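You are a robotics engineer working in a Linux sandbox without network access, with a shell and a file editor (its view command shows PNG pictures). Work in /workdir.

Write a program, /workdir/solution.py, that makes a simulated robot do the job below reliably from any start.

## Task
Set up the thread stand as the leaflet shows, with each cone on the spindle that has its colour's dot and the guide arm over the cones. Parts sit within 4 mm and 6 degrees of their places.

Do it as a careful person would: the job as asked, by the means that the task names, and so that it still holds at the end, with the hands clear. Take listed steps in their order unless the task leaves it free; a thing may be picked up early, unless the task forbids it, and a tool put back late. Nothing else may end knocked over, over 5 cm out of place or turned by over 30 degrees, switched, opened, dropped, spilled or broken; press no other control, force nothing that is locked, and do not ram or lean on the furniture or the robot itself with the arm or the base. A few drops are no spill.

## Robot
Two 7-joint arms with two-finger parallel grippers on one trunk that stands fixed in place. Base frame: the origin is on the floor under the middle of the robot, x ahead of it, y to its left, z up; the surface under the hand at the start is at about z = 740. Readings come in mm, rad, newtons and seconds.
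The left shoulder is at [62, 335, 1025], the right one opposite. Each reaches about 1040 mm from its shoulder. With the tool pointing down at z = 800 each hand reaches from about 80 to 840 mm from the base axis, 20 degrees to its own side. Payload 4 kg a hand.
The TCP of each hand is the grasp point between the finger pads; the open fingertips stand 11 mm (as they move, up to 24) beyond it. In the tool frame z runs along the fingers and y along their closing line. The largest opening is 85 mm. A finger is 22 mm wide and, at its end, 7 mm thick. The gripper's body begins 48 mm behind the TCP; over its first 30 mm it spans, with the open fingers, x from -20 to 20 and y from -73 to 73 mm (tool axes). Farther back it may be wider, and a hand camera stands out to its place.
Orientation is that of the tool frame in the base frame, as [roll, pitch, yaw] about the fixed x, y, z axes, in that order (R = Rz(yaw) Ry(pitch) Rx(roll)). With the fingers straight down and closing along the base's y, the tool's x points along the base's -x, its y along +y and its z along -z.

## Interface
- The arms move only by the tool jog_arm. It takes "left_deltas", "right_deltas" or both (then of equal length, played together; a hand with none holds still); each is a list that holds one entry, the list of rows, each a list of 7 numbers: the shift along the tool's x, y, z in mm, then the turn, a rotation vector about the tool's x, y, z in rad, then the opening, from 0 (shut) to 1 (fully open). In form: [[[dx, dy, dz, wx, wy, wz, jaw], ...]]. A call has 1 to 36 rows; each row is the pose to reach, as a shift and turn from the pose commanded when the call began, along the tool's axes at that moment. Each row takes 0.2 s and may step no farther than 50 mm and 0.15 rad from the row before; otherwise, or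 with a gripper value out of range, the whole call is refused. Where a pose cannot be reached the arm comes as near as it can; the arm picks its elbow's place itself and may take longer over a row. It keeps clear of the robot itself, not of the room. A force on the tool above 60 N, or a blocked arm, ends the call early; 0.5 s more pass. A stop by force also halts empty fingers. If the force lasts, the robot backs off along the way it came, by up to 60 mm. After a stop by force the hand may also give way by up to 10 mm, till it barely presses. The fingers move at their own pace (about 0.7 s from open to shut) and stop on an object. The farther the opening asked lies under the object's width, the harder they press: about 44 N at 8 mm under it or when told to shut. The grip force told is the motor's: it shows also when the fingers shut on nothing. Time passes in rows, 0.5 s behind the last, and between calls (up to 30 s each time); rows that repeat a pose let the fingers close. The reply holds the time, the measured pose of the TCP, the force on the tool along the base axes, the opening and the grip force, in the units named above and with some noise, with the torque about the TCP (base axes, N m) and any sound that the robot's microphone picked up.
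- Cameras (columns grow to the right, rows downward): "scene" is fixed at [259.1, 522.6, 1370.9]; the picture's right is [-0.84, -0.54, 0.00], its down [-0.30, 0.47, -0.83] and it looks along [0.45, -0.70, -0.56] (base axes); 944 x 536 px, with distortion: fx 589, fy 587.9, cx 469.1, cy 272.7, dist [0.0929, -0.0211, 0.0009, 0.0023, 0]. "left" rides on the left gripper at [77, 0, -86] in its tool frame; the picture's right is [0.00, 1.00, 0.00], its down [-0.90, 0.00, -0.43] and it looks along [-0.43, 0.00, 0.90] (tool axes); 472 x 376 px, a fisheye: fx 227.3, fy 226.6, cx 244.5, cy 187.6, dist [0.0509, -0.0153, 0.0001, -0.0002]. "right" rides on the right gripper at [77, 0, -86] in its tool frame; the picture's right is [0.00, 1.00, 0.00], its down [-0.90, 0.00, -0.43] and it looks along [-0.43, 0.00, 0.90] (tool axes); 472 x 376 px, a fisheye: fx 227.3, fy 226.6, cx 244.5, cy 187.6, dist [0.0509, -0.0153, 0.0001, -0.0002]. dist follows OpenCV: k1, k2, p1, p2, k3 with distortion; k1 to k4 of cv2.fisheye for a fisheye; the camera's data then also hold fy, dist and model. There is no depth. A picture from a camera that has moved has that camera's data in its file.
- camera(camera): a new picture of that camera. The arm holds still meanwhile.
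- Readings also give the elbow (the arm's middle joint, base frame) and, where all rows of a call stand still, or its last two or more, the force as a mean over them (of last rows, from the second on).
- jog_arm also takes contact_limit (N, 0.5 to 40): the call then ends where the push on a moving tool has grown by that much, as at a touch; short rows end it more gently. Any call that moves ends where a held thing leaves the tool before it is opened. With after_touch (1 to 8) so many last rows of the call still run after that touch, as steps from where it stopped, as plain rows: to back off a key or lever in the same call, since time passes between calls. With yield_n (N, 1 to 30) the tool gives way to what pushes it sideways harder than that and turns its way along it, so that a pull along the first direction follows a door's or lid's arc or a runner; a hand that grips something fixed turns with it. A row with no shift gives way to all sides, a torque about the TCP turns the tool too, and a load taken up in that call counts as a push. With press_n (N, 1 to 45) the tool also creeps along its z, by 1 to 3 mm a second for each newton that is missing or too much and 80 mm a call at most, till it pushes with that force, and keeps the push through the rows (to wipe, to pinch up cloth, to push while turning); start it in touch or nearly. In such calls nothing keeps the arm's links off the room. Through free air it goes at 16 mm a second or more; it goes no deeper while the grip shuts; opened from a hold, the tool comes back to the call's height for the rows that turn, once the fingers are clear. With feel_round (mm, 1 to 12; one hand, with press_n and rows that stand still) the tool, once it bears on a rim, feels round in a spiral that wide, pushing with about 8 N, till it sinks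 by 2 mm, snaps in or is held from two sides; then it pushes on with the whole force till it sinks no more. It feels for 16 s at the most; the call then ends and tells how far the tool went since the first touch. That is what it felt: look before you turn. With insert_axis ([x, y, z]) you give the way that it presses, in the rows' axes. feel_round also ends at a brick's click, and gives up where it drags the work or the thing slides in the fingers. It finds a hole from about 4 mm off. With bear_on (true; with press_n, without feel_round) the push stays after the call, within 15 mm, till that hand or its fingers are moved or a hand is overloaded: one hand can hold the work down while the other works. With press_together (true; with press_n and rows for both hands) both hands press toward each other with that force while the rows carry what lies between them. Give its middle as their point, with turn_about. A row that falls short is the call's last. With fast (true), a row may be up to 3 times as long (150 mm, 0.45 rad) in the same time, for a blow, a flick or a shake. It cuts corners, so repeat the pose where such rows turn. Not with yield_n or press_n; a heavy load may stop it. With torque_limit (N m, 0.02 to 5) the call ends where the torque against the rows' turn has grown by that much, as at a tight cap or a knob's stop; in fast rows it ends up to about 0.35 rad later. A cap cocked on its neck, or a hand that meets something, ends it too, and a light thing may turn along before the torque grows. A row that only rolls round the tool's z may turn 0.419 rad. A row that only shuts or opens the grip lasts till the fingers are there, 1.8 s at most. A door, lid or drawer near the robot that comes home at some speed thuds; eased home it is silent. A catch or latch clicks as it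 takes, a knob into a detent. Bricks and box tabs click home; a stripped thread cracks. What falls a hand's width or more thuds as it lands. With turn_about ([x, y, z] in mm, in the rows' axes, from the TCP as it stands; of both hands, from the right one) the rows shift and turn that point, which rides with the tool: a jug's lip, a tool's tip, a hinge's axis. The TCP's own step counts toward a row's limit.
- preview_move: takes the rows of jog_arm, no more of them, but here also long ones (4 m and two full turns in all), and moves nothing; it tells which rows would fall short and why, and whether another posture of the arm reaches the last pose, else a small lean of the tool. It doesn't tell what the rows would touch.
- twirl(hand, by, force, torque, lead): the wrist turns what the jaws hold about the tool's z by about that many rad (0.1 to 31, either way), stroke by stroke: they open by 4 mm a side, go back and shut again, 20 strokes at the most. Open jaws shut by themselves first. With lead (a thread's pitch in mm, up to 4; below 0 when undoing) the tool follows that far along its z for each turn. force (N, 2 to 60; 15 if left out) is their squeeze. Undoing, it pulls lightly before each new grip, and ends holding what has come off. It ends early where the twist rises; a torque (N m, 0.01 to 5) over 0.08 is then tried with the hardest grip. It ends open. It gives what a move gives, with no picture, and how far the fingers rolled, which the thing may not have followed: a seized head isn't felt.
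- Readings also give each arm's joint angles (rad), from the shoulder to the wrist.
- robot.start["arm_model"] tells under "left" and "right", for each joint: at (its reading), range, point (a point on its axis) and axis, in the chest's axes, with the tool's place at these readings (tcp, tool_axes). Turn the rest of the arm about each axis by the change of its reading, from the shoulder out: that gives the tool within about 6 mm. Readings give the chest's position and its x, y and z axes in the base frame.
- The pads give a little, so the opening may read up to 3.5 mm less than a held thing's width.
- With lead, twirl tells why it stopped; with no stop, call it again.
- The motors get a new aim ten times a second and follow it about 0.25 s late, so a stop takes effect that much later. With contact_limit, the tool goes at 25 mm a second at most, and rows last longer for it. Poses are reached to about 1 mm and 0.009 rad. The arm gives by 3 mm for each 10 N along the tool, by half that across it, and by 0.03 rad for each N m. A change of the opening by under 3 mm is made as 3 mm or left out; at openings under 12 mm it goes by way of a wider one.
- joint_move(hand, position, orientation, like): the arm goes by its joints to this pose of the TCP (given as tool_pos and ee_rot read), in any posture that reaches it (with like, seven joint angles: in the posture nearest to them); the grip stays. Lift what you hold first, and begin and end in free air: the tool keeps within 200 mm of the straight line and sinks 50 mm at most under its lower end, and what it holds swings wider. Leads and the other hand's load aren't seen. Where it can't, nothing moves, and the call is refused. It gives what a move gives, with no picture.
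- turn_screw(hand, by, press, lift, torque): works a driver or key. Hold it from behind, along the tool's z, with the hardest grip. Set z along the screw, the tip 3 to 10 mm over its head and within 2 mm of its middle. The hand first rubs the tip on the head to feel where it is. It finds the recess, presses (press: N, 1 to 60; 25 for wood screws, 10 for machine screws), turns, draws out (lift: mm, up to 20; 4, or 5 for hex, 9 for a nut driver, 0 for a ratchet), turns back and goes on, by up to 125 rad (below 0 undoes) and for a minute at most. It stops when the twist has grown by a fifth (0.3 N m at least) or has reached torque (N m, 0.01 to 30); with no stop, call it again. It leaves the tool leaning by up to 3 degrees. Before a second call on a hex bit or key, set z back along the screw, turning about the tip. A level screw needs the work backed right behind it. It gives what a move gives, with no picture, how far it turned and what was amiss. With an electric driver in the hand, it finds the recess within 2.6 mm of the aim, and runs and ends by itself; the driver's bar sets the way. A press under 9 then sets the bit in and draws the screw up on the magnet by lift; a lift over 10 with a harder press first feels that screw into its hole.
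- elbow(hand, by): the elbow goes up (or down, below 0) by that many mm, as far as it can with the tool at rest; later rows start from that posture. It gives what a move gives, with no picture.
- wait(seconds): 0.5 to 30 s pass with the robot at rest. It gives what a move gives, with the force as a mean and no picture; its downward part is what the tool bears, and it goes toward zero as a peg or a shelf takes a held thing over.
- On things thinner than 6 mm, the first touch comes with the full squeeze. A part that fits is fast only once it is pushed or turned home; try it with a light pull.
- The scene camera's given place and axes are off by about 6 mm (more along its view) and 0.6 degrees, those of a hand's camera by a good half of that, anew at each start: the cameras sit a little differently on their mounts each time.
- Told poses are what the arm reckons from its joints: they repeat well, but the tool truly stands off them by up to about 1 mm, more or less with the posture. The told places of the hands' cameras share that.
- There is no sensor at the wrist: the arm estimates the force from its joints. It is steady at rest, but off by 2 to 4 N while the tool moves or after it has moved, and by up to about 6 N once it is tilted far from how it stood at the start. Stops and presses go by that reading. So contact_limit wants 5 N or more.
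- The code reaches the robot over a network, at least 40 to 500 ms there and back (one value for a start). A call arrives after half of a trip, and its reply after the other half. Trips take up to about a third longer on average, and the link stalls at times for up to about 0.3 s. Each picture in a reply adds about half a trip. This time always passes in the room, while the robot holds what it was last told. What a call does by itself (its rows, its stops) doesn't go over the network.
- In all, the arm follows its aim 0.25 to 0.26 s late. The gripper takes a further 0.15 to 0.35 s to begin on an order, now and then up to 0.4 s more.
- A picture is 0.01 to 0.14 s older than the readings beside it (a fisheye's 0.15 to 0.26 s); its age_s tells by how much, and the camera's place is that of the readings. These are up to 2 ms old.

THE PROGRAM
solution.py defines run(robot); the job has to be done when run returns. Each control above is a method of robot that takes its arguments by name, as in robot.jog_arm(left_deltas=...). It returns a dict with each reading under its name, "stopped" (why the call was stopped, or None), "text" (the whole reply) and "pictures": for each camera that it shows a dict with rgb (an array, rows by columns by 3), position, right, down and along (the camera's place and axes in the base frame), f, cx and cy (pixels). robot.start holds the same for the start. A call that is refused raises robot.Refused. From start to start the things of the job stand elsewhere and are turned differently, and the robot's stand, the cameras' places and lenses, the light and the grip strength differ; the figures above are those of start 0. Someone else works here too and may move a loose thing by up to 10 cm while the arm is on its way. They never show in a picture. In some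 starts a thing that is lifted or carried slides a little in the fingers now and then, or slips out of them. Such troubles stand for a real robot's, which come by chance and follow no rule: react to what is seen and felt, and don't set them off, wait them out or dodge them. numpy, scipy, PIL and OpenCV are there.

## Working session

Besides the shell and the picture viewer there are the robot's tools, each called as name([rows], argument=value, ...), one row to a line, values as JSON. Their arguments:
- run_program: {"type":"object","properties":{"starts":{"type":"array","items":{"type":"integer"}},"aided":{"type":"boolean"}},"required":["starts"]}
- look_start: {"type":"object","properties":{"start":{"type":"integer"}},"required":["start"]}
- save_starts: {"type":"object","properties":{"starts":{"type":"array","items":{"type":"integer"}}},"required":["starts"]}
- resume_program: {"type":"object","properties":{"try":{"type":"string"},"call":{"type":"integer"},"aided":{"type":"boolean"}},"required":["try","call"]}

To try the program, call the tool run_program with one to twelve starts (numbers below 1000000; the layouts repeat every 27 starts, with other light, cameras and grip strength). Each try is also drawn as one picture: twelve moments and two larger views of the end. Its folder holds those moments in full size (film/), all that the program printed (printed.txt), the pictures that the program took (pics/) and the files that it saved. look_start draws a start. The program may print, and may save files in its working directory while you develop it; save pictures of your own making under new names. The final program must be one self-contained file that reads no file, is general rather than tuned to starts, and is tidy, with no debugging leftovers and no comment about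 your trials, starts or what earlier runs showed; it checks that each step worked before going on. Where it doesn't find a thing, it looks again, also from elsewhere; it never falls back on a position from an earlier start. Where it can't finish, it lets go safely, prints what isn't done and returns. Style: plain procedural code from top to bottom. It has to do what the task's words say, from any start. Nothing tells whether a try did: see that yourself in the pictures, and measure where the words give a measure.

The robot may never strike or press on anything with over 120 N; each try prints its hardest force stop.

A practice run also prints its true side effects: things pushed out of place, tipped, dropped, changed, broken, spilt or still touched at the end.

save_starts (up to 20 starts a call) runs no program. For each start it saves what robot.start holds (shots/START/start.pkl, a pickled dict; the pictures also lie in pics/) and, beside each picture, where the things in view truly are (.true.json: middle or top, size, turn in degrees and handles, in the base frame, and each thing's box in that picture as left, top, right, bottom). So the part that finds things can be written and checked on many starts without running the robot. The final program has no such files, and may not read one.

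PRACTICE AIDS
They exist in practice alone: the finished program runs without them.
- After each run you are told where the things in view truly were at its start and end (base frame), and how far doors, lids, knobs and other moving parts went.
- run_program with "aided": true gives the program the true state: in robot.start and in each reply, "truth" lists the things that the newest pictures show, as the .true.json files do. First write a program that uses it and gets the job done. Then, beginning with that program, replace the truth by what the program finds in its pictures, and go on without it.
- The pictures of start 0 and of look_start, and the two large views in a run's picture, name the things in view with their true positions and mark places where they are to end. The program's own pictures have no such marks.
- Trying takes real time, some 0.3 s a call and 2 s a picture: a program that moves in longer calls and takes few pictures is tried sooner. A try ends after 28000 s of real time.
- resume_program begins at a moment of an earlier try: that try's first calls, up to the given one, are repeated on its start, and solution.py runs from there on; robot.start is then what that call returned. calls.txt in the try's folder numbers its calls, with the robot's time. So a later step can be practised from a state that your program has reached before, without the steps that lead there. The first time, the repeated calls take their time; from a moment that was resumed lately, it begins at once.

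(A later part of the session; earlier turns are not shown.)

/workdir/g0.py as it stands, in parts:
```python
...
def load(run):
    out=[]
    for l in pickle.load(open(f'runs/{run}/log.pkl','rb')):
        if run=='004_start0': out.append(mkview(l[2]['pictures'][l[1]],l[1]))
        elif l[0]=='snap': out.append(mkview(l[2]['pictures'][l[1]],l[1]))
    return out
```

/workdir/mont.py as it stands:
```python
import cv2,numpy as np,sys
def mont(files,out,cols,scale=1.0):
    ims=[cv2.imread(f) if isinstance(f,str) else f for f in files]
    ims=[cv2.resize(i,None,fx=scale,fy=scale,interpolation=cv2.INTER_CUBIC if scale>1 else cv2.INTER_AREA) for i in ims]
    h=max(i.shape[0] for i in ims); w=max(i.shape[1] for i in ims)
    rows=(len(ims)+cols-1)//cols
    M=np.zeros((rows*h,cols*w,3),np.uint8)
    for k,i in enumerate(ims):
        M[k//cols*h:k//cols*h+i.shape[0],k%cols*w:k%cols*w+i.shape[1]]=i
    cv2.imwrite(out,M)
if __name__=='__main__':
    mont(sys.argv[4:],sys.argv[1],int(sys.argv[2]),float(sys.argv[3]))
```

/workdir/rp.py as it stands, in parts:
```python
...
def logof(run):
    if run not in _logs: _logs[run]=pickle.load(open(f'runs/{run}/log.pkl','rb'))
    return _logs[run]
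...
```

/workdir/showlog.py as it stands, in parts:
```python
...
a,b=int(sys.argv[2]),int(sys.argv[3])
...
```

```bash
cd /workdir; ls; ls runs | tail -20; cat showlog.py rv.py rp.py
```

```text
__pycache__
body.py
build.sh
dbg.py
dev.py
ex1.py
ex2.py
g0.py
he0.pkl
lib0.py
m0.pkl
mont.py
p1_shapes.py
p2_vision.py
p3_motion.py
p4_survey.py
p5_plan.py
p6_steps.py
pics
rp.py
runs
rv.py
shots
showlog.py
snaps.py
solution.py
start0
t1.py
t10.py
t11.py
t12.py
t13.py
t14.py
t2.py
t3.py
t4.py
t5.py
t6.py
t7.py
t8.py
t9.py
tab.py
v
006_start23
006_start25
006_start26
006_start4
006_start8
007_start4
008_start4
009_start19
009_start2
009_start4
010_start0
010_start1
010_start10
010_start2
010_start3
010_start5
010_start6
010_start7
010_start8
010_start9
import pickle,sys,numpy as np
np.set_printoptions(precision=2,suppress=True,linewidth=200)
st,log=pickle.load(open(f'runs/{sys.argv[1]}/log.pkl','rb'))
a,b=int(sys.argv[2]),int(sys.argv[3])
if a==0:
    for h in ('left','right'): print(h,st[h+'_tool_pos'],st[h+'_joint angles'])
for i,(n,kw,r) in list(enumerate(log))[a:b+1]:
    if isinstance(r,str): print(i,n,r); continue
    if n=='camera': print(i,n,kw); continue
    h='left' if ('left_deltas' in kw or kw.get('hand')=='left') else 'right'
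    rows=kw.get(h+'_deltas',[[[0]*7]])[0]
    o={k:v for k,v in kw.items() if 'deltas' not in k}
    if n=='preview_move': print(i,n,h,r['text'][:150].replace('\n',' ')); continue
    print(i,n,h,len(rows),np.array(rows[-1]),o,'| t',r.get('time_s'),np.array(r[h+'_tool_pos']),'F',np.array(r[h+'_contact_force']),'gap',r[h+'_finger_gap'],r['stopped'] and r['stopped'][:60], np.array(r[h+'_joint angles']) if len(sys.argv)>4 else '')
    if len(sys.argv)>5: print(r['text'])
# rv.py RUN i1 i2 ...: replays a try and draws the fits made on the pictures of these calls
exec(open('/workdir/rp.py').read())
import io,contextlib
name=sys.argv[1]; want=[int(a) for a in sys.argv[2:] if a.isdigit()]; opts=[a for a in sys.argv[2:] if not a.isdigit()]
rb=Replay(name,max(want)+1)
class S: log=[]
WORLD['spy']=S
_ph=photograph; shots={}
def photograph(robot,hand):
    v=_ph(robot,hand); v['i']=robot.i-1
    if v['i'] in want: shots[v['i']]=[v,{id(t):dict(t) for t in things_about()}]
    return v
_rf=refine
def refine(things,views,*a,**k):
    _rf(things,views,*a,**k)
    for v in views:
        if v.get('i') in want and len(views)<3:
            for t in things: shots[v['i']][1][id(t.get('was',t))]=dict(t,was=None)
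cache=f'v/cache_{name}.pkl'
_sv=survey
def survey(robot):
    if os.path.exists(cache) and 'fresh' not in opts and robot.i==0:
        i,W,A,M,views=pickle.load(open(cache,'rb'))
        if min(want)>=i:
            WORLD.update(W); ARMS.update(A); MOUNTS.update(M); robot.i=i; return
    first=robot.i==0
    views=_sv(robot)
    if first: pickle.dump((robot.i,{k:v for k,v in WORLD.items() if k!='spy'},ARMS,MOUNTS,views),open(cache,'wb'))
    return views
buf=io.StringIO()
try:
    with contextlib.redirect_stdout(buf): run(rb)
except End as e: print(e)
if 'p' in opts: print('\n'.join(buf.getvalue().split('\n')[-25:]))
pickle.dump(shots,open('v/shots.pkl','wb'))
s=3 if len(want)<=2 else 2
ims=[overlay(shots[i][0],list(shots[i][1].values()) if 'raw' not in opts else [],s=s,mask='m' in opts) for i in want if i in shots]
mont(ims,'v/a.png',min(len(ims),2),1.0 if len(want)==1 else (0.6 if len(want)==2 else 0.8))
crop=[o for o in opts if o.startswith('c')]
if crop:
    x0,y0,x1,y1=map(int,crop[0][1:].split(',')); s=max(2,min(8,int(1400/min(len(want),3)/(x1-x0))))
    ims=[overlay(shots[i][0],list(shots[i][1].values()) if 'raw' not in opts else [],s=s)[y0*s:y1*s,x0*s:x1*s] for i in want if i in shots]
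    mont(ims,'v/a.png',min(len(ims),3),1.0)
if 'w' in opts:
    for t in things_about(): print(t['kind'],t['tone'],t['p'],t['R'][:,2],round(t['score'],2),round(t['fit'],2))
# offline replay of a logged try
import pickle,json,time,glob,sys,os
os.chdir('/workdir')
for _f in sorted(glob.glob('/workdir/p[1-9]_*.py')): exec(compile(open(_f).read(),_f,'exec'))
np.set_printoptions(precision=2,suppress=True,linewidth=170)
from mont import mont
class _D:
    def write(self,t): sys.stdout.write(t)
DBG=_D()
class End(BaseException): pass
class Replay:
    class Refused(Exception): pass
    def __init__(self,run,upto=10**9):
        self.start,self.log=pickle.load(open(f'runs/{run}/log.pkl','rb')); self.i=0; self.upto=min(upto,len(self.log))
    def __getattr__(self,name):
        def call(**kw):
            if self.i>=self.upto: raise End('end of log')
            n,k,r=self.log[self.i]
            if n!=name: raise End(f'diverged at {self.i}: {n} logged, {name} asked')
            self.i+=1
            if isinstance(r,str): raise self.Refused(r)
            return r
        return call
def overlay(v,things,blockers=(),s=2,mask=False):
    im=np.clip(v['image'],0,255)[:,:,::-1].astype(np.uint8)
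    im=cv2.resize(im,None,fx=s,fy=s,interpolation=cv2.INTER_CUBIC)
    if mask:
        cs,_=cv2.findContours(cv2.resize(v['free'],None,fx=s,fy=s).round().astype(np.uint8),cv2.RETR_LIST,cv2.CHAIN_APPROX_NONE); cv2.drawContours(im,cs,-1,(255,255,0),1)
    for t in things:
        for w,c in (('outline',(255,0,0)),('marks',(0,0,255))):
            for p in edges_in_view(v,t,w,list(things)+list(blockers))[1]:
                x,y=((p+.5)*s-.5).round().astype(int); cv2.circle(im,(int(x),int(y)),0 if s<3 else 1,c,-1)
    return im
def truth(s):
    th={}
    for c in ['scene','left','right']:
        for t in json.load(open(f'shots/{s}/pics/000_{c}.true.json'))['things']: th[(t['name'],tuple(t['centre']))]=t
    return list(th.values())
def reset():
    for h in HANDS: MOUNTS[h]=np.zeros(6)
_logs={}
def logof(run):
    if run not in _logs: _logs[run]=pickle.load(open(f'runs/{run}/log.pkl','rb'))
    return _logs[run]
def restore(run):
    i,W,A,M,views=pickle.load(open(f'v/cache_{run}.pkl','rb')); WORLD.update(W); ARMS.update(A); MOUNTS.update(M)
    for t in things_about(): t['shape']=SHAPES[t['kind']]
    return views
def viewat(run,i):
    st,log=logof(run); h=log[i][1]['camera']
    WORLD['reply']=next((l[2] for l in log[:i][::-1] if isinstance(l[2],dict) and 'left_tool_pos' in l[2]),st)
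    v=make_view(log[i][2]['pictures'][h],h,measured(h),[measured(other_hand(h))]); v['slack']=FIXED; return v
```

```bash
cd /workdir && ls runs/010_start6 runs/010_start6/film; cat runs/010_start6/printed.txt | tail -50; tail -120 runs/010_start6/detail.txt
```

```text
runs/010_start6:
calls.txt
detail.txt
film
film.png
log.pkl
pics
printed.txt
solution.py

runs/010_start6/film:
00_0s.png
01_24s.png
02_52s.png
03_131s.png
04_169s.png
05_214s.png
06_266s.png
07_337s.png
08_420s.png
09_582s.png
10_717s.png
11_856s.png
A holder is no longer where it was.
Setback: something has been moved
   at 105 placed 3
   found [('holder', array([468.,  -6., 740.]), np.float64(1.0), 0.91, np.float64(0.82))] missed [] 116
   touched at 30.7 240
   touched at 29.9 246
   touched at 29.8 251
   touched at 30.1 257
   touched at 30.1 264
   touched at 30.1 271
Setback: the mast does not go on
   at 272 placed 9
   found [('mast', array([ 559., -163.,  746.]), np.float64(0.0), 0.83, np.float64(0.6))] missed [] 289
   touched at 30.0 305
   touched at 30.0 310
   touched at 30.1 317
   touched at 29.9 323
   touched at 30.1 330
   touched at 30.1 336
Setback: the mast does not go on
   at 337 placed 9
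   found [('mast', array([ 558., -162.,  746.]), np.float64(0.0), 0.82, np.float64(0.71))] missed [] 354
Setback: the arm fell short
   at 372 placed 9
   found [('guide', array([ 801., -460.,  740.]), np.float64(1.0), 0.87, np.float64(0.98))] missed [('mast', 'plain', 1)] 414
Setback: no mast is to be seen
   at 414 placed 9
   found [('guide', array([ 801., -460.,  740.]), np.float64(1.0), 0.87, np.float64(0.98))] missed [('mast', 'plain', 1)] 445
Setback: no mast is to be seen
   at 445 placed 9
Not done: mast, guide
   locate cone [0.2  0.45 1.03] 0.97 218 174
   locate cone [-0.09 -0.04  0.73] 0.94 198 176
   gap 41.9 36.6 [0.77 0.63 0.69] [-2.8, -0.5, 0.4]
   hold [ 0.44  0.53 -0.91] [ 0.16 -0.17  0.02] 0.91 145 41.9 180
   hold [-0.13  0.03  0.48] [-0.1   0.21 -0.01] 0.9 145 41.9 182
   stand [ 0.32 -0.87  0.36] 0.14 0.85 237
   lined 3.42 [-0.05 -0.1   0.77] [-0.14  0.11  0.08]
   hold [-0.16  0.31  0.22] [ 0.08 -0.04  0.03] 0.91 149 41.9 184
   stand [-0.03 -0.29 -0.2 ] 0.04 0.9 252
   lined 0.82 [0.01 0.06 0.82] [-0.23  0.06 -0.  ]
   lowered 0.68 [-1.4, -0.3, -0.8]
   stand [ 0.04  0.2  -0.03] -0.02 0.92 262
   seen cone [ 84.33 -13.65  21.75] [ 0.22  0.1  -0.  ] 0.92 206 188
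cone [ 481.07 -320.51  740.35] right 0.3 15 9 0 True 190
   locate cone [ 0.08 -0.15 -0.37] 0.88 196 191
   locate cone [-0.29 -0.14  0.4 ] 0.91 189 193
   gap 41.2 36.7 [ 0.05 -0.    0.13] [-2.7, -1.0, -0.8]
   hold [ 0.23  0.03 -0.58] [ 0.27 -0.25  0.01] 0.93 150 41.2 197
   hold [-0.53  0.13 -0.21] [ 0.05 -0.29 -0.02] 0.92 148 41.2 199
   stand [-0.05 -0.17  0.17] -0.11 0.97 264
   lined 4.26 [ 0.19 -0.08  0.3 ] [-0.08 -0.06  0.  ]
   hold [0.37 0.16 0.18] [-0.02  0.13 -0.03] 0.9 145 41.2 201
   stand [ 0.21 -0.03  0.11] -0.02 0.98 266
   lined 0.61 [ 0.17 -0.01  0.58] [-0.08  0.05 -0.  ]
   lowered 0.72 [-1.9, 0.8, -0.2]
   stand [-0.21  0.17 -0.07] -0.01 1.0 278
   seen cone [ -0.36 -13.26  21.5 ] [ 0.12  0.08 -0.  ] 0.89 197 205
cone [ 431.47 -166.91  740.64] left 0.4 -45 -41 18 True 208
   locate cone [0.27 0.44 0.37] 0.98 219 209
   locate cone [-0.07 -0.23  0.49] 0.91 202 211
   gap 41.6 37.2 [0.2  0.22 0.3 ] [0.0, -0.7, -0.6]
   hold [ 0.42 -0.08 -0.87] [ 0.15  0.12 -0.02] 0.86 142 41.6 215
   hold [-0.36  0.17 -0.07] [ 0.01 -0.   -0.04] 0.92 152 41.6 217
   stand [-0.22  0.34 -1.05] 0.11 1.0 269
   lined 3.3 [-0.17 -0.09  0.11] [-0.02  0.02  0.  ]
   hold [ 0.09  0.02 -0.09] [ 0.03  0.   -0.04] 0.91 150 41.6 219
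   stand [ 0.15 -0.06  0.13] -0.0 1.0 267
   lined 0.14 [-0.01 -0.07  0.12] [-0.03  0.03  0.  ]
   lowered 2.09 [-0.2, 0.4, 3.4]
   stand [-0.08 -0.17 -0.22] -0.02 0.99 302
   seen cone [-85.74 -13.7   23.01] [0.13 0.05 0.  ] 0.92 206 223
mast [ 559.63 -163.51  745.86] left 1.1 -85 -172 35 True 225
   locate mast [-0.57  0.6  -0.27] 0.99 209 226
   locate mast [ 0.57  0.23 -0.15] 0.77 164 228
   gap 12.1 37.4 [-0.12  0.06 -0.49] [0.1, 2.2, 0.0]
   hold [-0.5  -0.27 -0.18] [ 0.09  0.69 -0.18] 0.8 124 12.1 232
   hold [-0.83  0.43  1.98] [ 0.04 -0.65 -0.1 ] 0.96 106 12.1 235
   stand [-1.65 -0.24  0.75] -0.04 1.0 35
   lined 2.82 [ 0.31 -0.11  0.09] [ 0.33 -0.11  0.17]
  [239] stop: the force on the tool changed by as much
   lowered 30.69 [0.7, -2.0, -0.3]
   hold [ 0.18  0.08 -0.32] [-0.07 -0.08  0.08] 0.99 105 12.1 241
   stand [-0.16 -0.02  0.09] -0.01 1.0 35
   lined 0.87 [-0.1  -0.94 -0.12] [ 0.24 -0.15  0.28]
  [245] stop: the force on the tool changed by as much
   lowered 29.92 [-0.2, -1.2, -0.5]
   hold [-0.5  -0.02  0.46] [ 0.02 -0.81 -0.05] 0.96 105 12.1 247
   stand [0.16 0.02 0.02] 0.05 0.97 35
   lined 1.07 [-0.26  0.21  0.2 ] [ 0.05 -0.23 -0.13]
  [250] stop: the force on the tool changed by as much
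   lowered 29.83 [1.3, -2.6, 0.2]
   hold [ 0.21 -0.08 -0.08] [-0.02  0.67  0.03] 0.99 104 12.1 252
   stand [-0.2  -0.03 -0.02] -0.05 1.0 36
   lined 1.05 [ 0.22 -0.3  -0.43] [-0.11 -0.23 -0.2 ]
  [256] stop: the force on the tool changed by as much
   lowered 30.07 [1.6, -2.7, 0.4]
   hold [ 0.59 -0.16 -0.76] [-0.05  0.32  0.08] 0.99 103 12.1 258
   stand [0.19 0.03 0.02] 0.01 1.0 35
   lined 0.62 [0.1  0.17 0.08] [-0.47 -0.19 -0.16]
  [263] stop: the force on the tool changed by as much
   lowered 30.12 [0.3, -2.5, -0.5]
   hold [-0.32  0.23  0.31] [-0.16 -0.29  0.21] 1.0 109 12.1 265
   stand [-0.35 -0.05 -0.03] -0.02 1.0 36
   lined 0.96 [-1.09 -0.45 -0.3 ] [ 0.3  -0.13 -0.1 ]
  [270] stop: the force on the tool changed by as much
   lowered 30.08 [1.1, -2.7, -0.1]
mast [ 558.53 -163.4   745.92] left 1.1 -85 -172 35 True 291
   locate mast [ 0.4   0.85 -0.18] 0.92 194 292
   locate mast [ 0.51  0.36 -0.63] 0.78 165 294
   gap 12.1 36.3 [-0.53 -0.03  0.15] [-0.4, 0.3, 0.5]
   hold [0.09 0.19 0.59] [-0.08  0.41  0.04] 0.73 119 12.1 298
   hold [-0.67  0.07  1.17] [ 0.15 -0.37 -0.25] 0.98 110 12.1 301
   stand [0.42 0.06 0.05] -0.03 0.97 37
   lined 1.62 [-0.12 -0.19  0.94] [0.15 0.1  0.14]
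  [304] stop: the force on the tool changed by as much
   lowered 30.0 [1.2, -2.1, -0.4]
   hold [ 0.34  0.08 -0.31] [-0.14  0.74  0.21] 0.99 103 12.1 306
   stand [-0.42 -0.06 -0.05] 0.04 1.0 36
   lined 1.08 [-0.1   0.09  0.8 ] [-0.18  0.   -0.13]
  [309] stop: the force on the tool changed by as much
   lowered 29.99 [2.2, -2.1, -0.6]
   hold [-0.12 -0.29  0.14] [-0.1  -0.07  0.17] 0.97 106 12.1 311
   stand [0.02 0.   0.03] -0.04 1.0 36
   lined 0.51 [0.45 0.04 0.02] [ 0.12 -0.05  0.34]
  [316] stop: the force on the tool changed by as much
   lowered 30.07 [1.2, -1.0, -0.3]
   hold [ 0.04  0.29 -0.19] [ 0.   -0.12 -0.02] 0.99 106 12.1 318
   stand [0.11 0.02 0.01] 0.07 1.0 36
   lined 1.95 [0.2  0.34 0.07] [ 0.13  0.01 -0.12]
  [322] stop: the force on the tool changed by as much
   lowered 29.89 [1.9, -2.0, -1.4]
   hold [ 0.08 -0.15 -0.07] [0.01 0.35 0.  ] 0.99 107 12.1 324
   stand [-0.23 -0.03 -0.02] 0.0 1.0 36
   lined 1.49 [ 0.69 -0.49  0.63] [-0.01  0.27 -0.08]
  [329] stop: the force on the tool changed by as much
   lowered 30.14 [1.4, -1.2, 0.1]
   hold [-0.07 -0.16  0.13] [ 0.01  0.21 -0.01] 0.98 106 12.1 331
   stand [0.16 0.02 0.02] -0.07 1.0 36
   lined 1.19 [ 0.27 -0.01 -0.68] [ 0.04  0.07 -0.14]
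  [335] stop: the force on the tool changed by as much
   lowered 30.06 [2.1, -2.3, 0.1]
mast [ 558.14 -162.49  745.92] left 1.1 -85 -172 35 True 357
   locate mast [ 0.56  0.69 -0.21] 0.83 177 358
   locate mast [ 0.1   0.25 -0.51] 0.82 173 360
   gap 12.1 36.6 [-0.13 -0.02  0.25] [0.4, 1.9, -0.3]
   hold [-0.89 -0.42 -0.08] [ 0.03  0.67 -0.09] 0.73 118 12.1 364
   hold [-0.6   0.38  1.65] [ 0.07  0.11 -0.17] 0.97 104 12.1 367
   stand [-0.16 -0.02 -0.02] 0.02 0.97 36
   lined 2.76 [-0.17 -0.05  0.62] [-0.17  0.01 -0.01]
   lowered 0.77 [2.0, -2.7, 4.1]
```

```bash
cd /workdir && python3 showlog.py 010_start6 365 385 j; python3 showlog.py 010_start6 371 371 j t | tail -30
```

```text
365 jog_arm left 36 [ 199.21 -142.59 -209.73    0.18   -1.2     1.5     0.  ] {} | t 695.4 [ 701.  -133.7 1066.1] F [ 0.4 -1.9 -2.1] gap 12.1 None [ 0.86  0.99 -0.17  0.55  0.95  1.31  1.85]
366 jog_arm left 10 [76.29 -5.34 79.91  0.09 -0.11  0.07  0.  ] {} | t 697.9 [ 711.5 -135.8  955.9] F [ 1.  -2.  -2.1] gap 12.1 None [ 0.86  0.99 -0.08  0.99  1.17  0.94  1.48]
367 camera {'camera': 'left'}
368 jog_arm left 4 [ 2.55 -0.89 -0.58 -0.01 -0.01  0.    0.  ] {} | t 699.6 [ 709.9 -136.9  953.5] F [ 2.  -1.2 -0.9] gap 12.1 None [ 0.87  1.   -0.07  0.98  1.18  0.96  1.47]
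369 jog_arm left 19 [34.38 -0.39 23.05  0.    0.    0.    0.  ] {'contact_limit': 7.0} | t 704.0 [ 710.5 -137.1  917.7] F [ 2.  -2.7  4.1] gap 12.1 None [ 0.89  1.04 -0.04  1.01  1.21  0.91  1.39]
370 jog_arm left 3 [0.   0.   0.   0.   0.   0.   0.33] {} | t 706.1 [ 710.6 -137.2  917.9] F [ 1.9 -4.  -1.6] gap 27.5 None [ 0.89  1.04 -0.04  1.01  1.21  0.92  1.39]
371 jog_arm left 10 [-86.97   0.62 -58.21   0.     0.     0.     0.33] {} | t 708.7 [ 709.9 -136.9 1016.9] F [ 2.5 -3.  -2.1] gap 27.5 None [ 0.87  0.94 -0.1   0.91  1.12  1.03  1.61]
372 jog_arm left 3 [0.   0.   0.   0.   0.   0.   0.33] {} | t 709.9 [ 709.8 -136.9 1016.7] F [ 2.4 -3.  -2. ] gap 27.5 None [ 0.87  0.94 -0.1   0.91  1.12  1.03  1.61]
373 jog_arm left 3 [-2.57  0.02 -1.73  0.    0.    0.    0.33] {} | t 711.0 [ 710.5 -137.2 1019.9] F [ 1.9 -2.1 -1.1] gap 27.5 None [ 0.87  0.94 -0.1   0.9   1.12  1.03  1.61]
374 jog_arm left 28 [  60.66  376.56 -103.43   -1.22    0.43   -1.6     1.  ] {} | t 717.2 [ 537.4  217.8 1031.2] F [ 0.2 -0.5  0.1] gap 85.1 None [ 0.28  0.66 -0.15  1.02  0.28  1.74  0.61]
375 jog_arm left 17 [-189.46  -21.43   64.97   -0.17    0.3    -1.      1.  ] {} | t 721.2 [ 449.1  399.7 1031.2] F [-1.5  0.3 -0.8] gap 85.1 None [-0.13  0.23  0.07  1.65 -0.02  1.27  0.2 ]
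376 preview_move right every row is in reach
377 jog_arm right 18 [ 294.11 -258.52   88.09   -0.13    0.33    0.76    1.  ] {} | t 725.5 [ 744.4 -141.6  941.7] F [-2.8 -1.7  0.1] gap 85.1 None [ 0.4   0.97 -0.01  0.69  0.33  1.35 -1.22]
378 camera {'camera': 'right'}
379 preview_move right every row is in reach
380 jog_arm right 14 [-4.98 -9.17 -1.81  0.36 -0.   -0.98  1.  ] {} | t 729.0 [ 746.8 -131.7  941.9] F [ 1.1 -1.7  0.1] gap 85.1 None [ 0.11  0.84 -0.39  1.02  0.37  0.98 -0.21]
381 camera {'camera': 'right'}
382 preview_move right every row is in reach
383 jog_arm right 14 [-4.98 -9.17 -1.81  0.36  0.   -0.98  1.  ] {} | t 732.5 [ 739.2 -123.7  941.8] F [-2.  -0.1 -0.6] gap 85.1 None [-0.04  1.06 -0.75  0.68  0.35  1.34  0.96]
384 camera {'camera': 'right'}
385 jog_arm left 21 [70.   60.    0.   -0.   -0.    1.57  1.  ] {} | t 737.9 [ 519.8  339.7 1031.3] F [-0.6  1.6 -0.4] gap 85.1 None [-0.18  0.39 -0.24  1.42  0.1   1.34  1.51]
371 jog_arm left 10 [-86.97   0.62 -58.21   0.     0.     0.     0.33] {} | t 708.7 [ 709.9 -136.9 1016.9] F [ 2.5 -3.  -2.1] gap 27.5 None [ 0.87  0.94 -0.1   0.91  1.12  1.03  1.61]
time_s: 708.7
left_tool_pos: [709.9, -136.9, 1016.9]
left_ee_rot: [3.129, 0.979, -3.009]
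left_contact_force: [2.5, -3.0, -2.1]
left_mean force: [2.25, -3.2, -1.93]
left_ft_torque: [0.3, -0.26, 0.17]
left_finger_gap: 27.5
left_gripper_force: 0.2
left_joint angles: [0.866, 0.939, -0.099, 0.908, 1.122, 1.026, 1.606]
left_elbow: [283.9, 75.1, 1274.0]
right_tool_pos: [450.5, -400.0, 1029.7]
right_ee_rot: [3.138, 0.003, 0.004]
right_contact_force: [-0.9, -1.0, -0.5]
right_mean force: [-0.84, -0.98, -0.42]
right_ft_torque: [0.21, -0.22, -0.04]
right_finger_gap: 85.1
right_gripper_force: 0.1
right_joint angles: [-0.398, 0.25, -0.281, 1.635, 0.077, 1.271, 0.105]
right_elbow: [152.0, -375.1, 1433.2]
left joints allow a turn about the tool's z of: [1.396, -5.411]
chest position: [-0.1, 0.1, 1024.7]
chest axes: [[1.0, 0.0, 0.0], [0.0, 1.0, 0.0], [0.0, 0.0, 1.0]]
```

View /workdir/runs/010_start6/film.png

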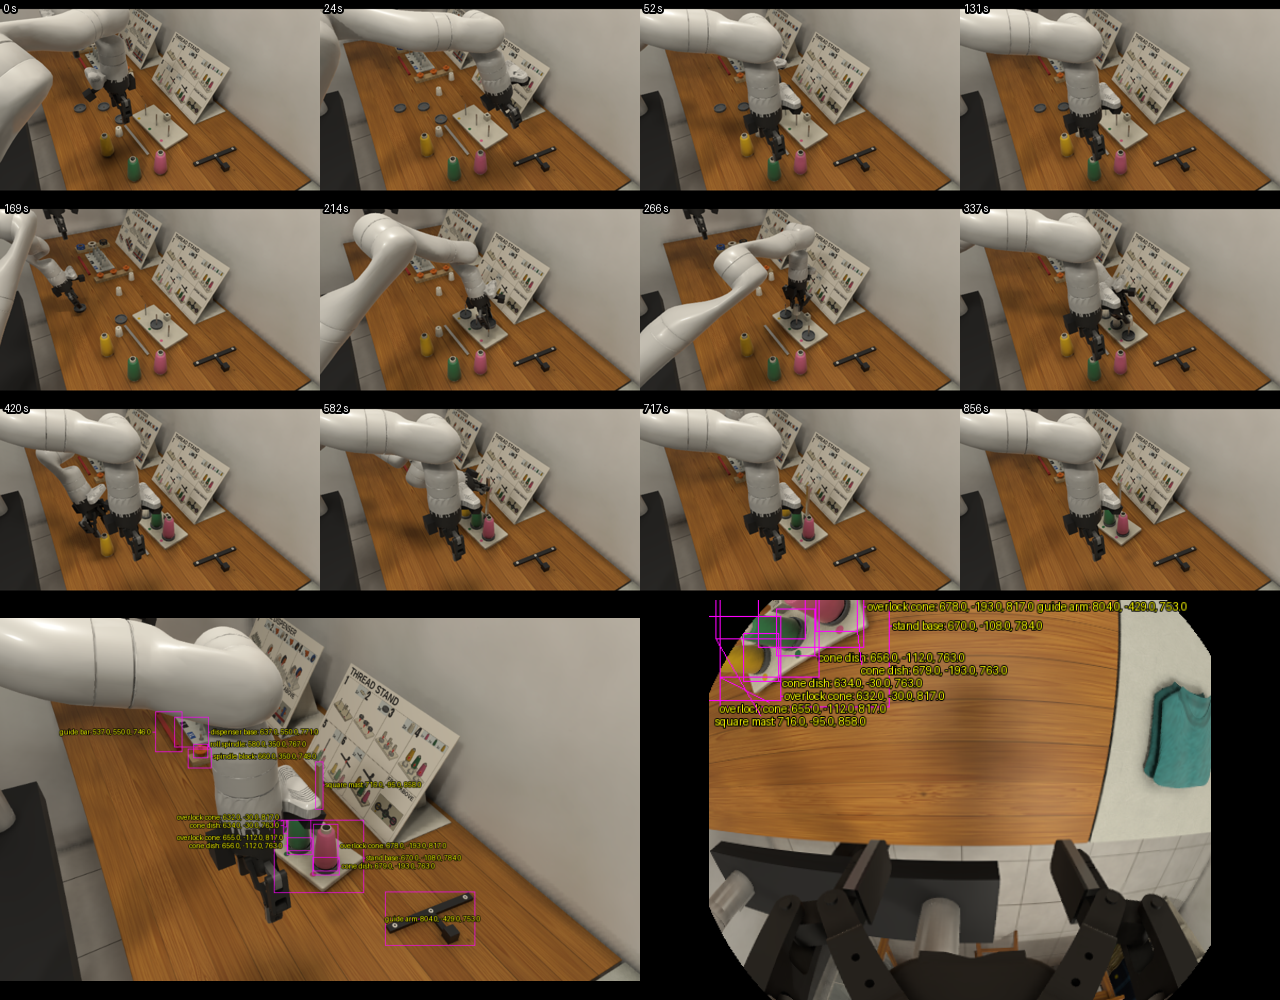

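```bash
cd /workdir && python3 showlog.py 010_start6 368 370 j t | grep -v '^right\|^chest'; cat > /tmp/t.py <<'E'
exec(open('/workdir/rp.py').read())
st,log=logof('010_start6')
ims=[cv2.resize(log[i][2]['pictures'][log[i][1]['camera']]['rgb'][:,:,::-1],None,fx=1.3,fy=1.3) for i in (367,378,381,384)]
mont(ims,'v/a.png',2,1.0)
E
python3 /tmp/t.py
```

```text
368 jog_arm left 4 [ 2.55 -0.89 -0.58 -0.01 -0.01  0.    0.  ] {} | t 699.6 [ 709.9 -136.9  953.5] F [ 2.  -1.2 -0.9] gap 12.1 None [ 0.87  1.   -0.07  0.98  1.18  0.96  1.47]
time_s: 699.6
left_tool_pos: [709.9, -136.9, 953.5]
left_ee_rot: [3.128, 0.974, -3.011]
left_contact_force: [2.0, -1.2, -0.9]
left_mean force: [1.96, -1.25, -1.03]
left_ft_torque: [0.22, -0.25, 0.24]
left_finger_gap: 12.1
left_gripper_force: 37.0
left_joint angles: [0.873, 1.0, -0.073, 0.981, 1.176, 0.956, 1.473]
left_elbow: [291.9, 62.1, 1252.0]
left joints allow a turn about the tool's z of: [1.571, -5.411]
369 jog_arm left 19 [34.38 -0.39 23.05  0.    0.    0.    0.  ] {'contact_limit': 7.0} | t 704.0 [ 710.5 -137.1  917.7] F [ 2.  -2.7  4.1] gap 12.1 None [ 0.89  1.04 -0.04  1.01  1.21  0.91  1.39]
time_s: 704.0
left_tool_pos: [710.5, -137.1, 917.7]
left_ee_rot: [3.131, 0.981, -3.009]
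left_contact_force: [2.0, -2.7, 4.1]
left_mean force: [2.06, -2.6, 4.04]
left_ft_torque: [0.46, -0.28, 0.42]
left_finger_gap: 12.1
left_gripper_force: 37.3
left_joint angles: [0.887, 1.045, -0.042, 1.011, 1.211, 0.913, 1.386]
left_elbow: [294.3, 52.1, 1236.1]
left joints allow a turn about the tool's z of: [1.571, -5.411]
370 jog_arm left 3 [0.   0.   0.   0.   0.   0.   0.33] {} | t 706.1 [ 710.6 -137.2  917.9] F [ 1.9 -4.  -1.6] gap 27.5 None [ 0.89  1.04 -0.04  1.01  1.21  0.92  1.39]
time_s: 706.1
left_tool_pos: [710.6, -137.2, 917.9]
left_ee_rot: [3.129, 0.979, -3.009]
left_contact_force: [1.9, -4.0, -1.6]
left_mean force: [1.87, -3.51, -1.12]
left_ft_torque: [0.44, -0.15, 0.55]
left_finger_gap: 27.5
left_gripper_force: 0.0
left_joint angles: [0.887, 1.045, -0.042, 1.009, 1.211, 0.915, 1.388]
left_elbow: [294.3, 52.1, 1236.1]
left joints allow a turn about the tool's z of: [1.571, -5.411]
```

View /workdir/v/a.png

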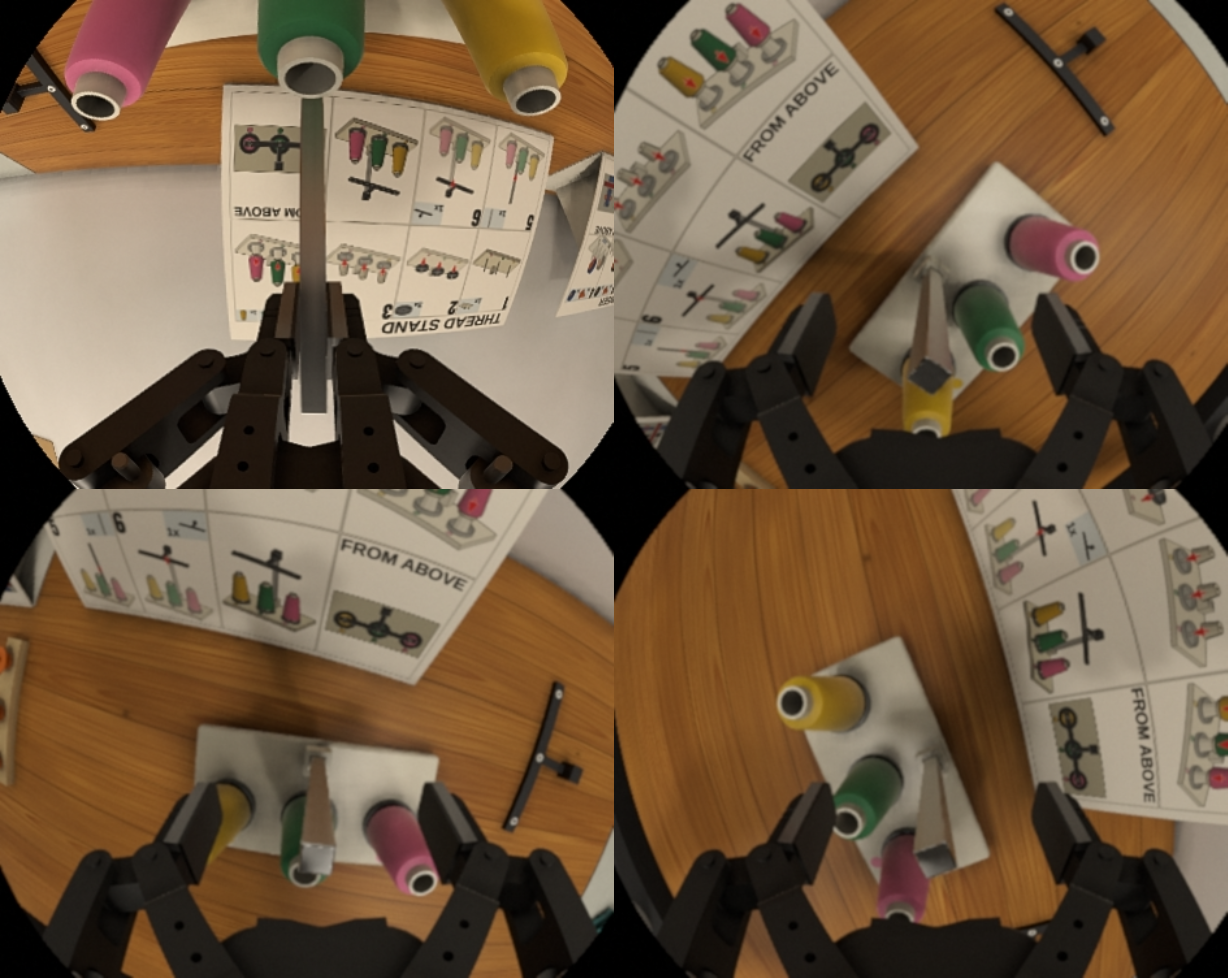

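```bash
cd /workdir && for s in 1 2 5 7 9 10; do echo "== $s"; grep -n "^mast\|^guide\|seen mast\|seen guide" runs/010_start$s/detail.txt | cut -c1-120; done; cat > /tmp/t.py <<'E'
import pickle,numpy as np,sys
from scipy.spatial.transform import Rotation
np.set_printoptions(precision=1,suppress=True,linewidth=200)
for s in (1,2,5,7,9,10):
    st,log=pickle.load(open(f'/workdir/runs/010_start{s}/log.pkl','rb'))
    prev=st
    for i,(n,kw,r) in enumerate(log):
        if isinstance(r,dict) and 'left_tool_pos' in r:
            if n=='jog_arm':
                h='left' if 'left_deltas' in kw else 'right'
                R=Rotation.from_euler('xyz',prev[h+'_ee_rot']).as_matrix()
                want=R@np.array(kw[h+'_deltas'][0][-1][:3]); got=np.subtract(r[h+'_tool_pos'],prev[h+'_tool_pos'])
                if np.linalg.norm(want)<130 and np.linalg.norm(want-got)>3.3: print(s,i,want,got-want,kw.get('contact_limit'),(r['stopped'] or '')[-30:],r[h+'_contact_force'],r[h+'_finger_gap'])
            prev=r
E
python3 /tmp/t.py | head -70
```

```text
== 1
116:mast [481.38  -9.95 745.82] right 2.7 91 -85 35 True 246
132:   seen mast [ -0.26  48.13 118.  ] [ 0.13 -0.16  0.21] 0.92 148 267
133:guide [ 704.64 -168.46  740.54] right 0.9 91 5 20 True 269
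135:guide [ 704.64 -168.46  740.54] right 0.9 91 5 20 True 274
142:   seen mast [  0.12  47.94 118.  ] [ 0.23  0.04 -0.13] 0.84 81 283
146:   seen mast [  0.18  47.81 118.  ] [0.32 0.17 0.16] 0.91 127 285
152:   seen mast [  0.02  47.67 118.  ] [0.4  0.06 0.17] 0.93 137 289
157:   seen guide [  0.45  45.89 197.94] [ 0.69 -0.04  0.21] 0.82 124 295
== 2
106:mast [511.54  21.83 745.76] left 1.1 72 91 35 True 230
112:mast [506.19   7.65 745.99] left 1.1 71 91 35 True 254
126:   seen mast [ -0.04  47.72 117.96] [ 0.29 -0.02 -0.58] 0.82 121 272
127:guide [ 835.18 -255.31  740.42] right 5.4 3 90 20 False 275
133:guide [493.52 -97.87 740.  ] left 0.6 -90 0 10 True 290
140:   seen mast [ -0.   48.3 118. ] [0. 0. 0.] 0.0 0 299
144:   seen mast [  0.   48.3 118. ] [0. 0. 0.] 0.0 0 301
149:   seen guide [ -0.52  44.85 196.14] [ 0.48 -0.27  0.01] 0.88 297 308
== 5
100:mast [518.14  19.64 745.92] left 1.7 -78 93 35 True 205
113:   seen mast [ -0.34  48.04 117.9 ] [ 0.06 -0.22  0.45] 0.95 142 223
114:guide [ 854.67 -258.65  740.1 ] right 1.9 -34 93 41 True 227
121:   seen mast [ -0.   48.3 118. ] [0. 0. 0.] 0.0 0 237
125:   seen mast [ -0.   48.3 118. ] [0. 0. 0.] 0.0 0 241
130:   seen guide [ -0.11  47.63 198.77] [ 0.   -0.77  0.67] 0.89 142 246
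== 7
103:mast [ 531.24 -151.46  745.99] left 1.2 -95 -175 35 True 205
122:   seen mast [ -0.23  48.09 117.88] [ 0.14 -0.12  0.05] 0.96 135 230
123:guide [ 836.47 -400.63  740.2 ] right 5.8 47 0 34 False 234
129:guide [511.06 157.21 740.  ] right 0.7 90 5 20 True 249
136:   seen mast [  0.13  46.95 117.99] [ 0.85  0.08 -0.14] 0.94 120 258
140:   seen mast [  0.23  47.12 117.99] [ 0.75  0.08 -0.21] 0.86 119 262
145:   seen guide [  0.29  45.78 197.17] [ 1.15 -0.09 -0.02] 0.89 135 268
== 9
100:mast [466.28  19.7  745.72] left 1.8 -85 -159 25 True 212
138:mast [467.34  -6.01 745.94] left 1.8 -85 -159 25 True 280
151:   seen mast [ -0.85  48.53 117.95] [-0.15 -0.51 -0.34] 0.91 89 300
152:guide [ 620.34 -369.68  740.3 ] right 5.4 -5 -90 10 False 304
159:guide [ 504.59 -300.63  740.  ] right 0.8 91 21 20 True 318
166:   seen mast [ -0.1   48.42 118.  ] [-0.09 -0.    0.2 ] 0.84 134 328
170:   seen mast [ -0.03  48.13 118.  ] [ 0.1  -0.02  0.02] 0.89 126 331
176:   seen mast [ -0.    48.09 118.  ] [ 0.13 -0.01 -0.01] 0.93 136 335
182:   seen mast [  0.06  47.91 118.  ] [0.25 0.04 0.  ] 0.82 122 341
188:   seen mast [  0.02  48.07 118.  ] [ 0.16 -0.   -0.06] 0.85 123 345
194:   seen mast [  0.12  48.22 118.  ] [ 0.06 -0.01 -0.29] 0.73 112 350
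200:   seen mast [ -0.02  47.98 118.  ] [0.2  0.02 0.13] 0.82 120 356
204:guide [ 504.42 -300.68  740.21] right 0.8 90 22 20 True 379
211:   seen mast [  0.01  48.19 118.  ] [ 0.08 -0.05 -0.21] 0.86 133 388
215:   seen mast [ -0.01  48.25 118.  ] [ 0.04 -0.06 -0.18] 0.71 110 392
221:   seen mast [ -0.02  47.97 118.  ] [ 0.21 -0.03 -0.05] 0.74 110 397
227:   seen mast [  0.16  48.02 118.  ] [ 0.18  0.03 -0.23] 0.81 125 403
233:   seen mast [  0.3   48.13 118.  ] [ 0.11  0.15 -0.17] 0.76 114 410
239:   seen mast [  0.24  47.9  118.  ] [ 0.25  0.08 -0.27] 0.69 105 416
245:   seen mast [ -0.06  47.86 118.  ] [ 0.29 -0.    0.16] 0.75 116 421
249:guide [ 502.78 -297.72  740.22] right 0.8 90 22 20 True 443
256:   seen mast [ -0.05  48.12 118.  ] [ 0.11 -0.11 -0.22] 0.77 115 452
260:   seen mast [  0.11  47.88 118.  ] [0.27 0.11 0.16] 0.83 125 454
266:   seen mast [  0.17  47.83 118.  ] [ 0.31  0.08 -0.1 ] 0.81 123 459
272:   seen mast [  0.16  47.79 118.  ] [ 0.32  0.09 -0.01] 0.8 121 463
278:   seen mast [  0.08  48.2  118.  ] [0.08 0.1  0.16] 0.8 120 469
284:   seen mast [  0.17  48.04 118.  ] [ 0.17  0.08 -0.14] 0.82 129 474
290:   seen mast [  0.16  48.03 118.  ] [0.17 0.12 0.03] 0.82 125 481
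294:guide [ 504.21 -296.88  740.18] right 0.8 89 21 20 True 505
301:   seen mast [  0.13  48.01 118.  ] [ 0.2   0.02 -0.22] 0.84 97 514
305:   seen mast [  0.14  48.19 118.  ] [0.1  0.13 0.09] 0.95 124 516
310:   seen guide [ -0.01  46.95 199.17] [ 0.12  0.15 -0.03] 0.73 110 521
== 10
101:mast [ 468.1  -120.66  745.59] left 1.3 -97 83 35 True 221
106:mast [ 466.9  -121.28  745.93] left 1.3 -97 83 35 True 251
112:mast [ 467.35 -126.24  745.91] left 1.3 -97 83 35 True 272
117:mast [ 468.09 -126.29  745.94] left 1.3 -97 83 35 True 302
136:   seen mast [ -0.32  48.5  117.83] [-0.11 -0.21 -0.1 ] 0.89 123 325
137:guide [ 780.6  -483.53  740.15] right 0.5 -30 -8 20 True 329
144:   seen mast [ -0.27  48.28 118.  ] [ 0.02 -0.14  0.16] 0.88 104 338
148:   seen mast [  0.11  47.7  118.  ] [0.38 0.09 0.04] 0.89 116 340
154:   seen mast [  0.21  48.16 118.  ] [ 0.09  0.05 -0.29] 0.84 126 344
159:   seen guide [  0.04  46.58 199.59] [0.18 0.05 0.06] 0.69 106 349
1 260 [  0.1  -0.  -42.5] [-0.4 -0.2 35.1] 7.0 , as far along as the tool got [0.9, 0.8, -1.9] 12.1
1 264 [  0.1   0.  -42.2] [-0.2 -0.3  6.7] 7.0 , as far along as the tool got [0.9, -2.2, 0.5] 12.1
1 269 [  12.7 -106.6    0. ] [-66.5  49.3  -0.6] None  [-0.6, 0.2, -2.0] 36.7
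1 287 [  0.4  -0.  -37.4] [-0.5 -0.3 33.7] 7.0 , as far along as the tool got [0.3, -0.2, 1.2] 22.0
1 292 [  0.1   0.4 -36.7] [0.6 0.  8. ] 7.0 , as far along as the tool got [-1.3, 0.8, 0.6] 22.0
2 120 [ -0.2   0.  -72.6] [-0.6  0.3 35.2] 7.0 , as far along as the tool got [-4.2, 0.6, -0.7] 30.9
2 269 [  0.   -0.1 -42.4] [-0.1 -0.5 11.4] 7.0 , as far along as the tool got [0.7, 0.4, -1.1] 12.0
2 305 [ -0.3  -0.  -37. ] [-0.  -0.1  8.2] 7.0 , as far along as the tool got [-0.7, -1.7, 1.0] 22.1
5 220 [  0.    0.  -42.6] [ 0.4 -0.5  3.7] 7.0  [0.7, -2.5, 6.7] 11.9
5 222 [  0.1   0.7 104.3] [-0.6  0.  -3.3] None  [0.0, -2.1, 0.7] 27.6
5 243 [ -0.1  -0.1 -36.5] [ 0.1 -0.1 12.4] 7.0 , as far along as the tool got [0.7, -0.3, 1.3] 22.0
7 222 [ -0.1   0.2 -42.5] [ 0.9  0.  36.3] 7.0 , as far along as the tool got [-1.0, -0.6, 1.2] 12.0
7 227 [  0.2  -0.2 -41.9] [ 0.5 -0.2  5.9] 7.0 , as far along as the tool got [-0.5, -1.2, 2.0] 12.0
7 265 [  0.7  -0.  -37.1] [ 0.6 -0.3  8.7] 7.0 , as far along as the tool got [0.5, -0.2, 3.0] 22.1
9 228 [ -0.2  -0.  -42.6] [ 0.6 -0.4 36.2] 7.0 , as far along as the tool got [0.0, 1.2, 3.6] 12.0
9 234 [  0.1  -0.2 -41.9] [ 0.2  0.2 35.1] 7.0 , as far along as the tool got [-1.2, 0.3, 4.7] 12.0
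9 242 [ -0.2   0.2 -42.4] [-0.1 -0.5 35.1] 7.0 , as far along as the tool got [-0.4, 0.5, 4.3] 12.0
9 249 [ -0.1  -0.2 -41.3] [ 0.7  0.5 34.9] 7.0 , as far along as the tool got [-0.9, -0.2, 1.8] 12.0
9 254 [  0.    0.2 -41.9] [ 0.3 -0.4 34.8] 7.0 , as far along as the tool got [0.2, 0.8, 3.8] 12.0
9 261 [  0.1  -0.  -41.9] [ 0.5  0.5 35.3] 7.0 , as far along as the tool got [-0.8, -0.2, 2.5] 12.0
9 333 [  0.1   0.1 -37.5] [-0.1  0.8 29.6] 7.0 , as far along as the tool got [3.7, 1.6, 0.4] 22.1
9 339 [  0.2  -0.1 -36.9] [ 0.   0.3 30. ] 7.0 , as far along as the tool got [3.0, -0.6, -0.1] 22.1
9 343 [  0.1   0.1 -36.6] [ 0.4  0.4 30. ] 7.0 , as far along as the tool got [3.7, 1.1, 1.7] 22.1
9 348 [  0.1   0.2 -37.2] [-0.3 -0.5 30.2] 7.0 , as far along as the tool got [1.5, -0.7, 2.2] 22.1
9 354 [ -0.1   0.  -36.7] [ 0.2  0.5 29.7] 7.0 , as far along as the tool got [1.6, -0.1, 1.0] 22.1
9 360 [ -0.1   0.1 -36.7] [ 0.2 -0.3 29.9] 7.0 , as far along as the tool got [1.7, 0.8, 0.6] 22.1
9 395 [ -0.1  -0.4 -37.2] [ 0.7  0.7 27.7] 7.0 , as far along as the tool got [2.6, -0.6, -0.1] 22.1
9 401 [  0.3   0.1 -37. ] [ 0.   0.1 30. ] 7.0 , as far along as the tool got [2.0, -0.5, 0.0] 22.1
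9 408 [ -0.3   0.2 -36.4] [ 1.2  0.5 29.8] 7.0 , as far along as the tool got [1.9, 0.7, 0.8] 22.1
9 414 [  0.2  -0.  -36.6] [-0.1  0.6 30. ] 7.0 , as far along as the tool got [3.6, -0.1, 1.1] 22.1
9 419 [ -0.    0.1 -37.3] [ 0.   0.2 30.1] 7.0 , as far along as the tool got [4.6, -0.7, -0.7] 22.1
9 424 [  0.3   0.1 -38.2] [-0.4  0.1 30. ] 7.0 , as far along as the tool got [2.7, -0.8, -0.1] 22.1
9 457 [ -0.3  -0.1 -37.2] [ 1.   0.4 30. ] 7.0 , as far along as the tool got [2.7, 0.6, -1.0] 22.1
9 461 [  0.1   0.3 -36.8] [ 0.1  0.1 30.2] 7.0 , as far along as the tool got [3.3, -1.3, 0.8] 22.1
9 467 [  0.1   0.2 -36.2] [-0.   0.2 30.3] 7.0 , as far along as the tool got [3.7, -0.3, 1.7] 22.1
9 472 [ -0.3  -0.2 -36.9] [ 0.1  0.7 29.9] 7.0 , as far along as the tool got [2.9, 1.3, -0.4] 22.1
9 479 [  0.    0.3 -37. ] [ 0.2  0.1 29.9] 7.0 , as far along as the tool got [3.3, -0.7, 0.4] 22.1
9 486 [ -0.   -0.1 -36.7] [-0.3  0.7 30. ] 7.0 , as far along as the tool got [4.8, 0.1, 1.7] 22.1
9 518 [  0.    0.2 -36.6] [ 0.5  0.6 12.8] 7.0 , as far along as the tool got [5.6, -2.0, 1.2] 22.1
10 316 [  0.1  -0.2 -41.9] [ 0.1 -0.3 34.2] 7.0 , as far along as the tool got [-2.7, -0.8, -3.7] 11.9
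10 322 [ -0.3  -0.1 -41.6] [ 0.2 -0.5 10.9] 7.0 , as far along as the tool got [-2.4, -1.8, -4.4] 11.9
10 342 [  0.1   0.1 -37.1] [-0.   0.  36.2] 7.0 , as far along as the tool got [-1.5, -0.8, 1.1] 22.1
10 346 [ -0.2  -0.1 -37.3] [0.2 0.7 7.8] 7.0 , as far along as the tool got [0.3, -0.9, 0.2] 22.1
```

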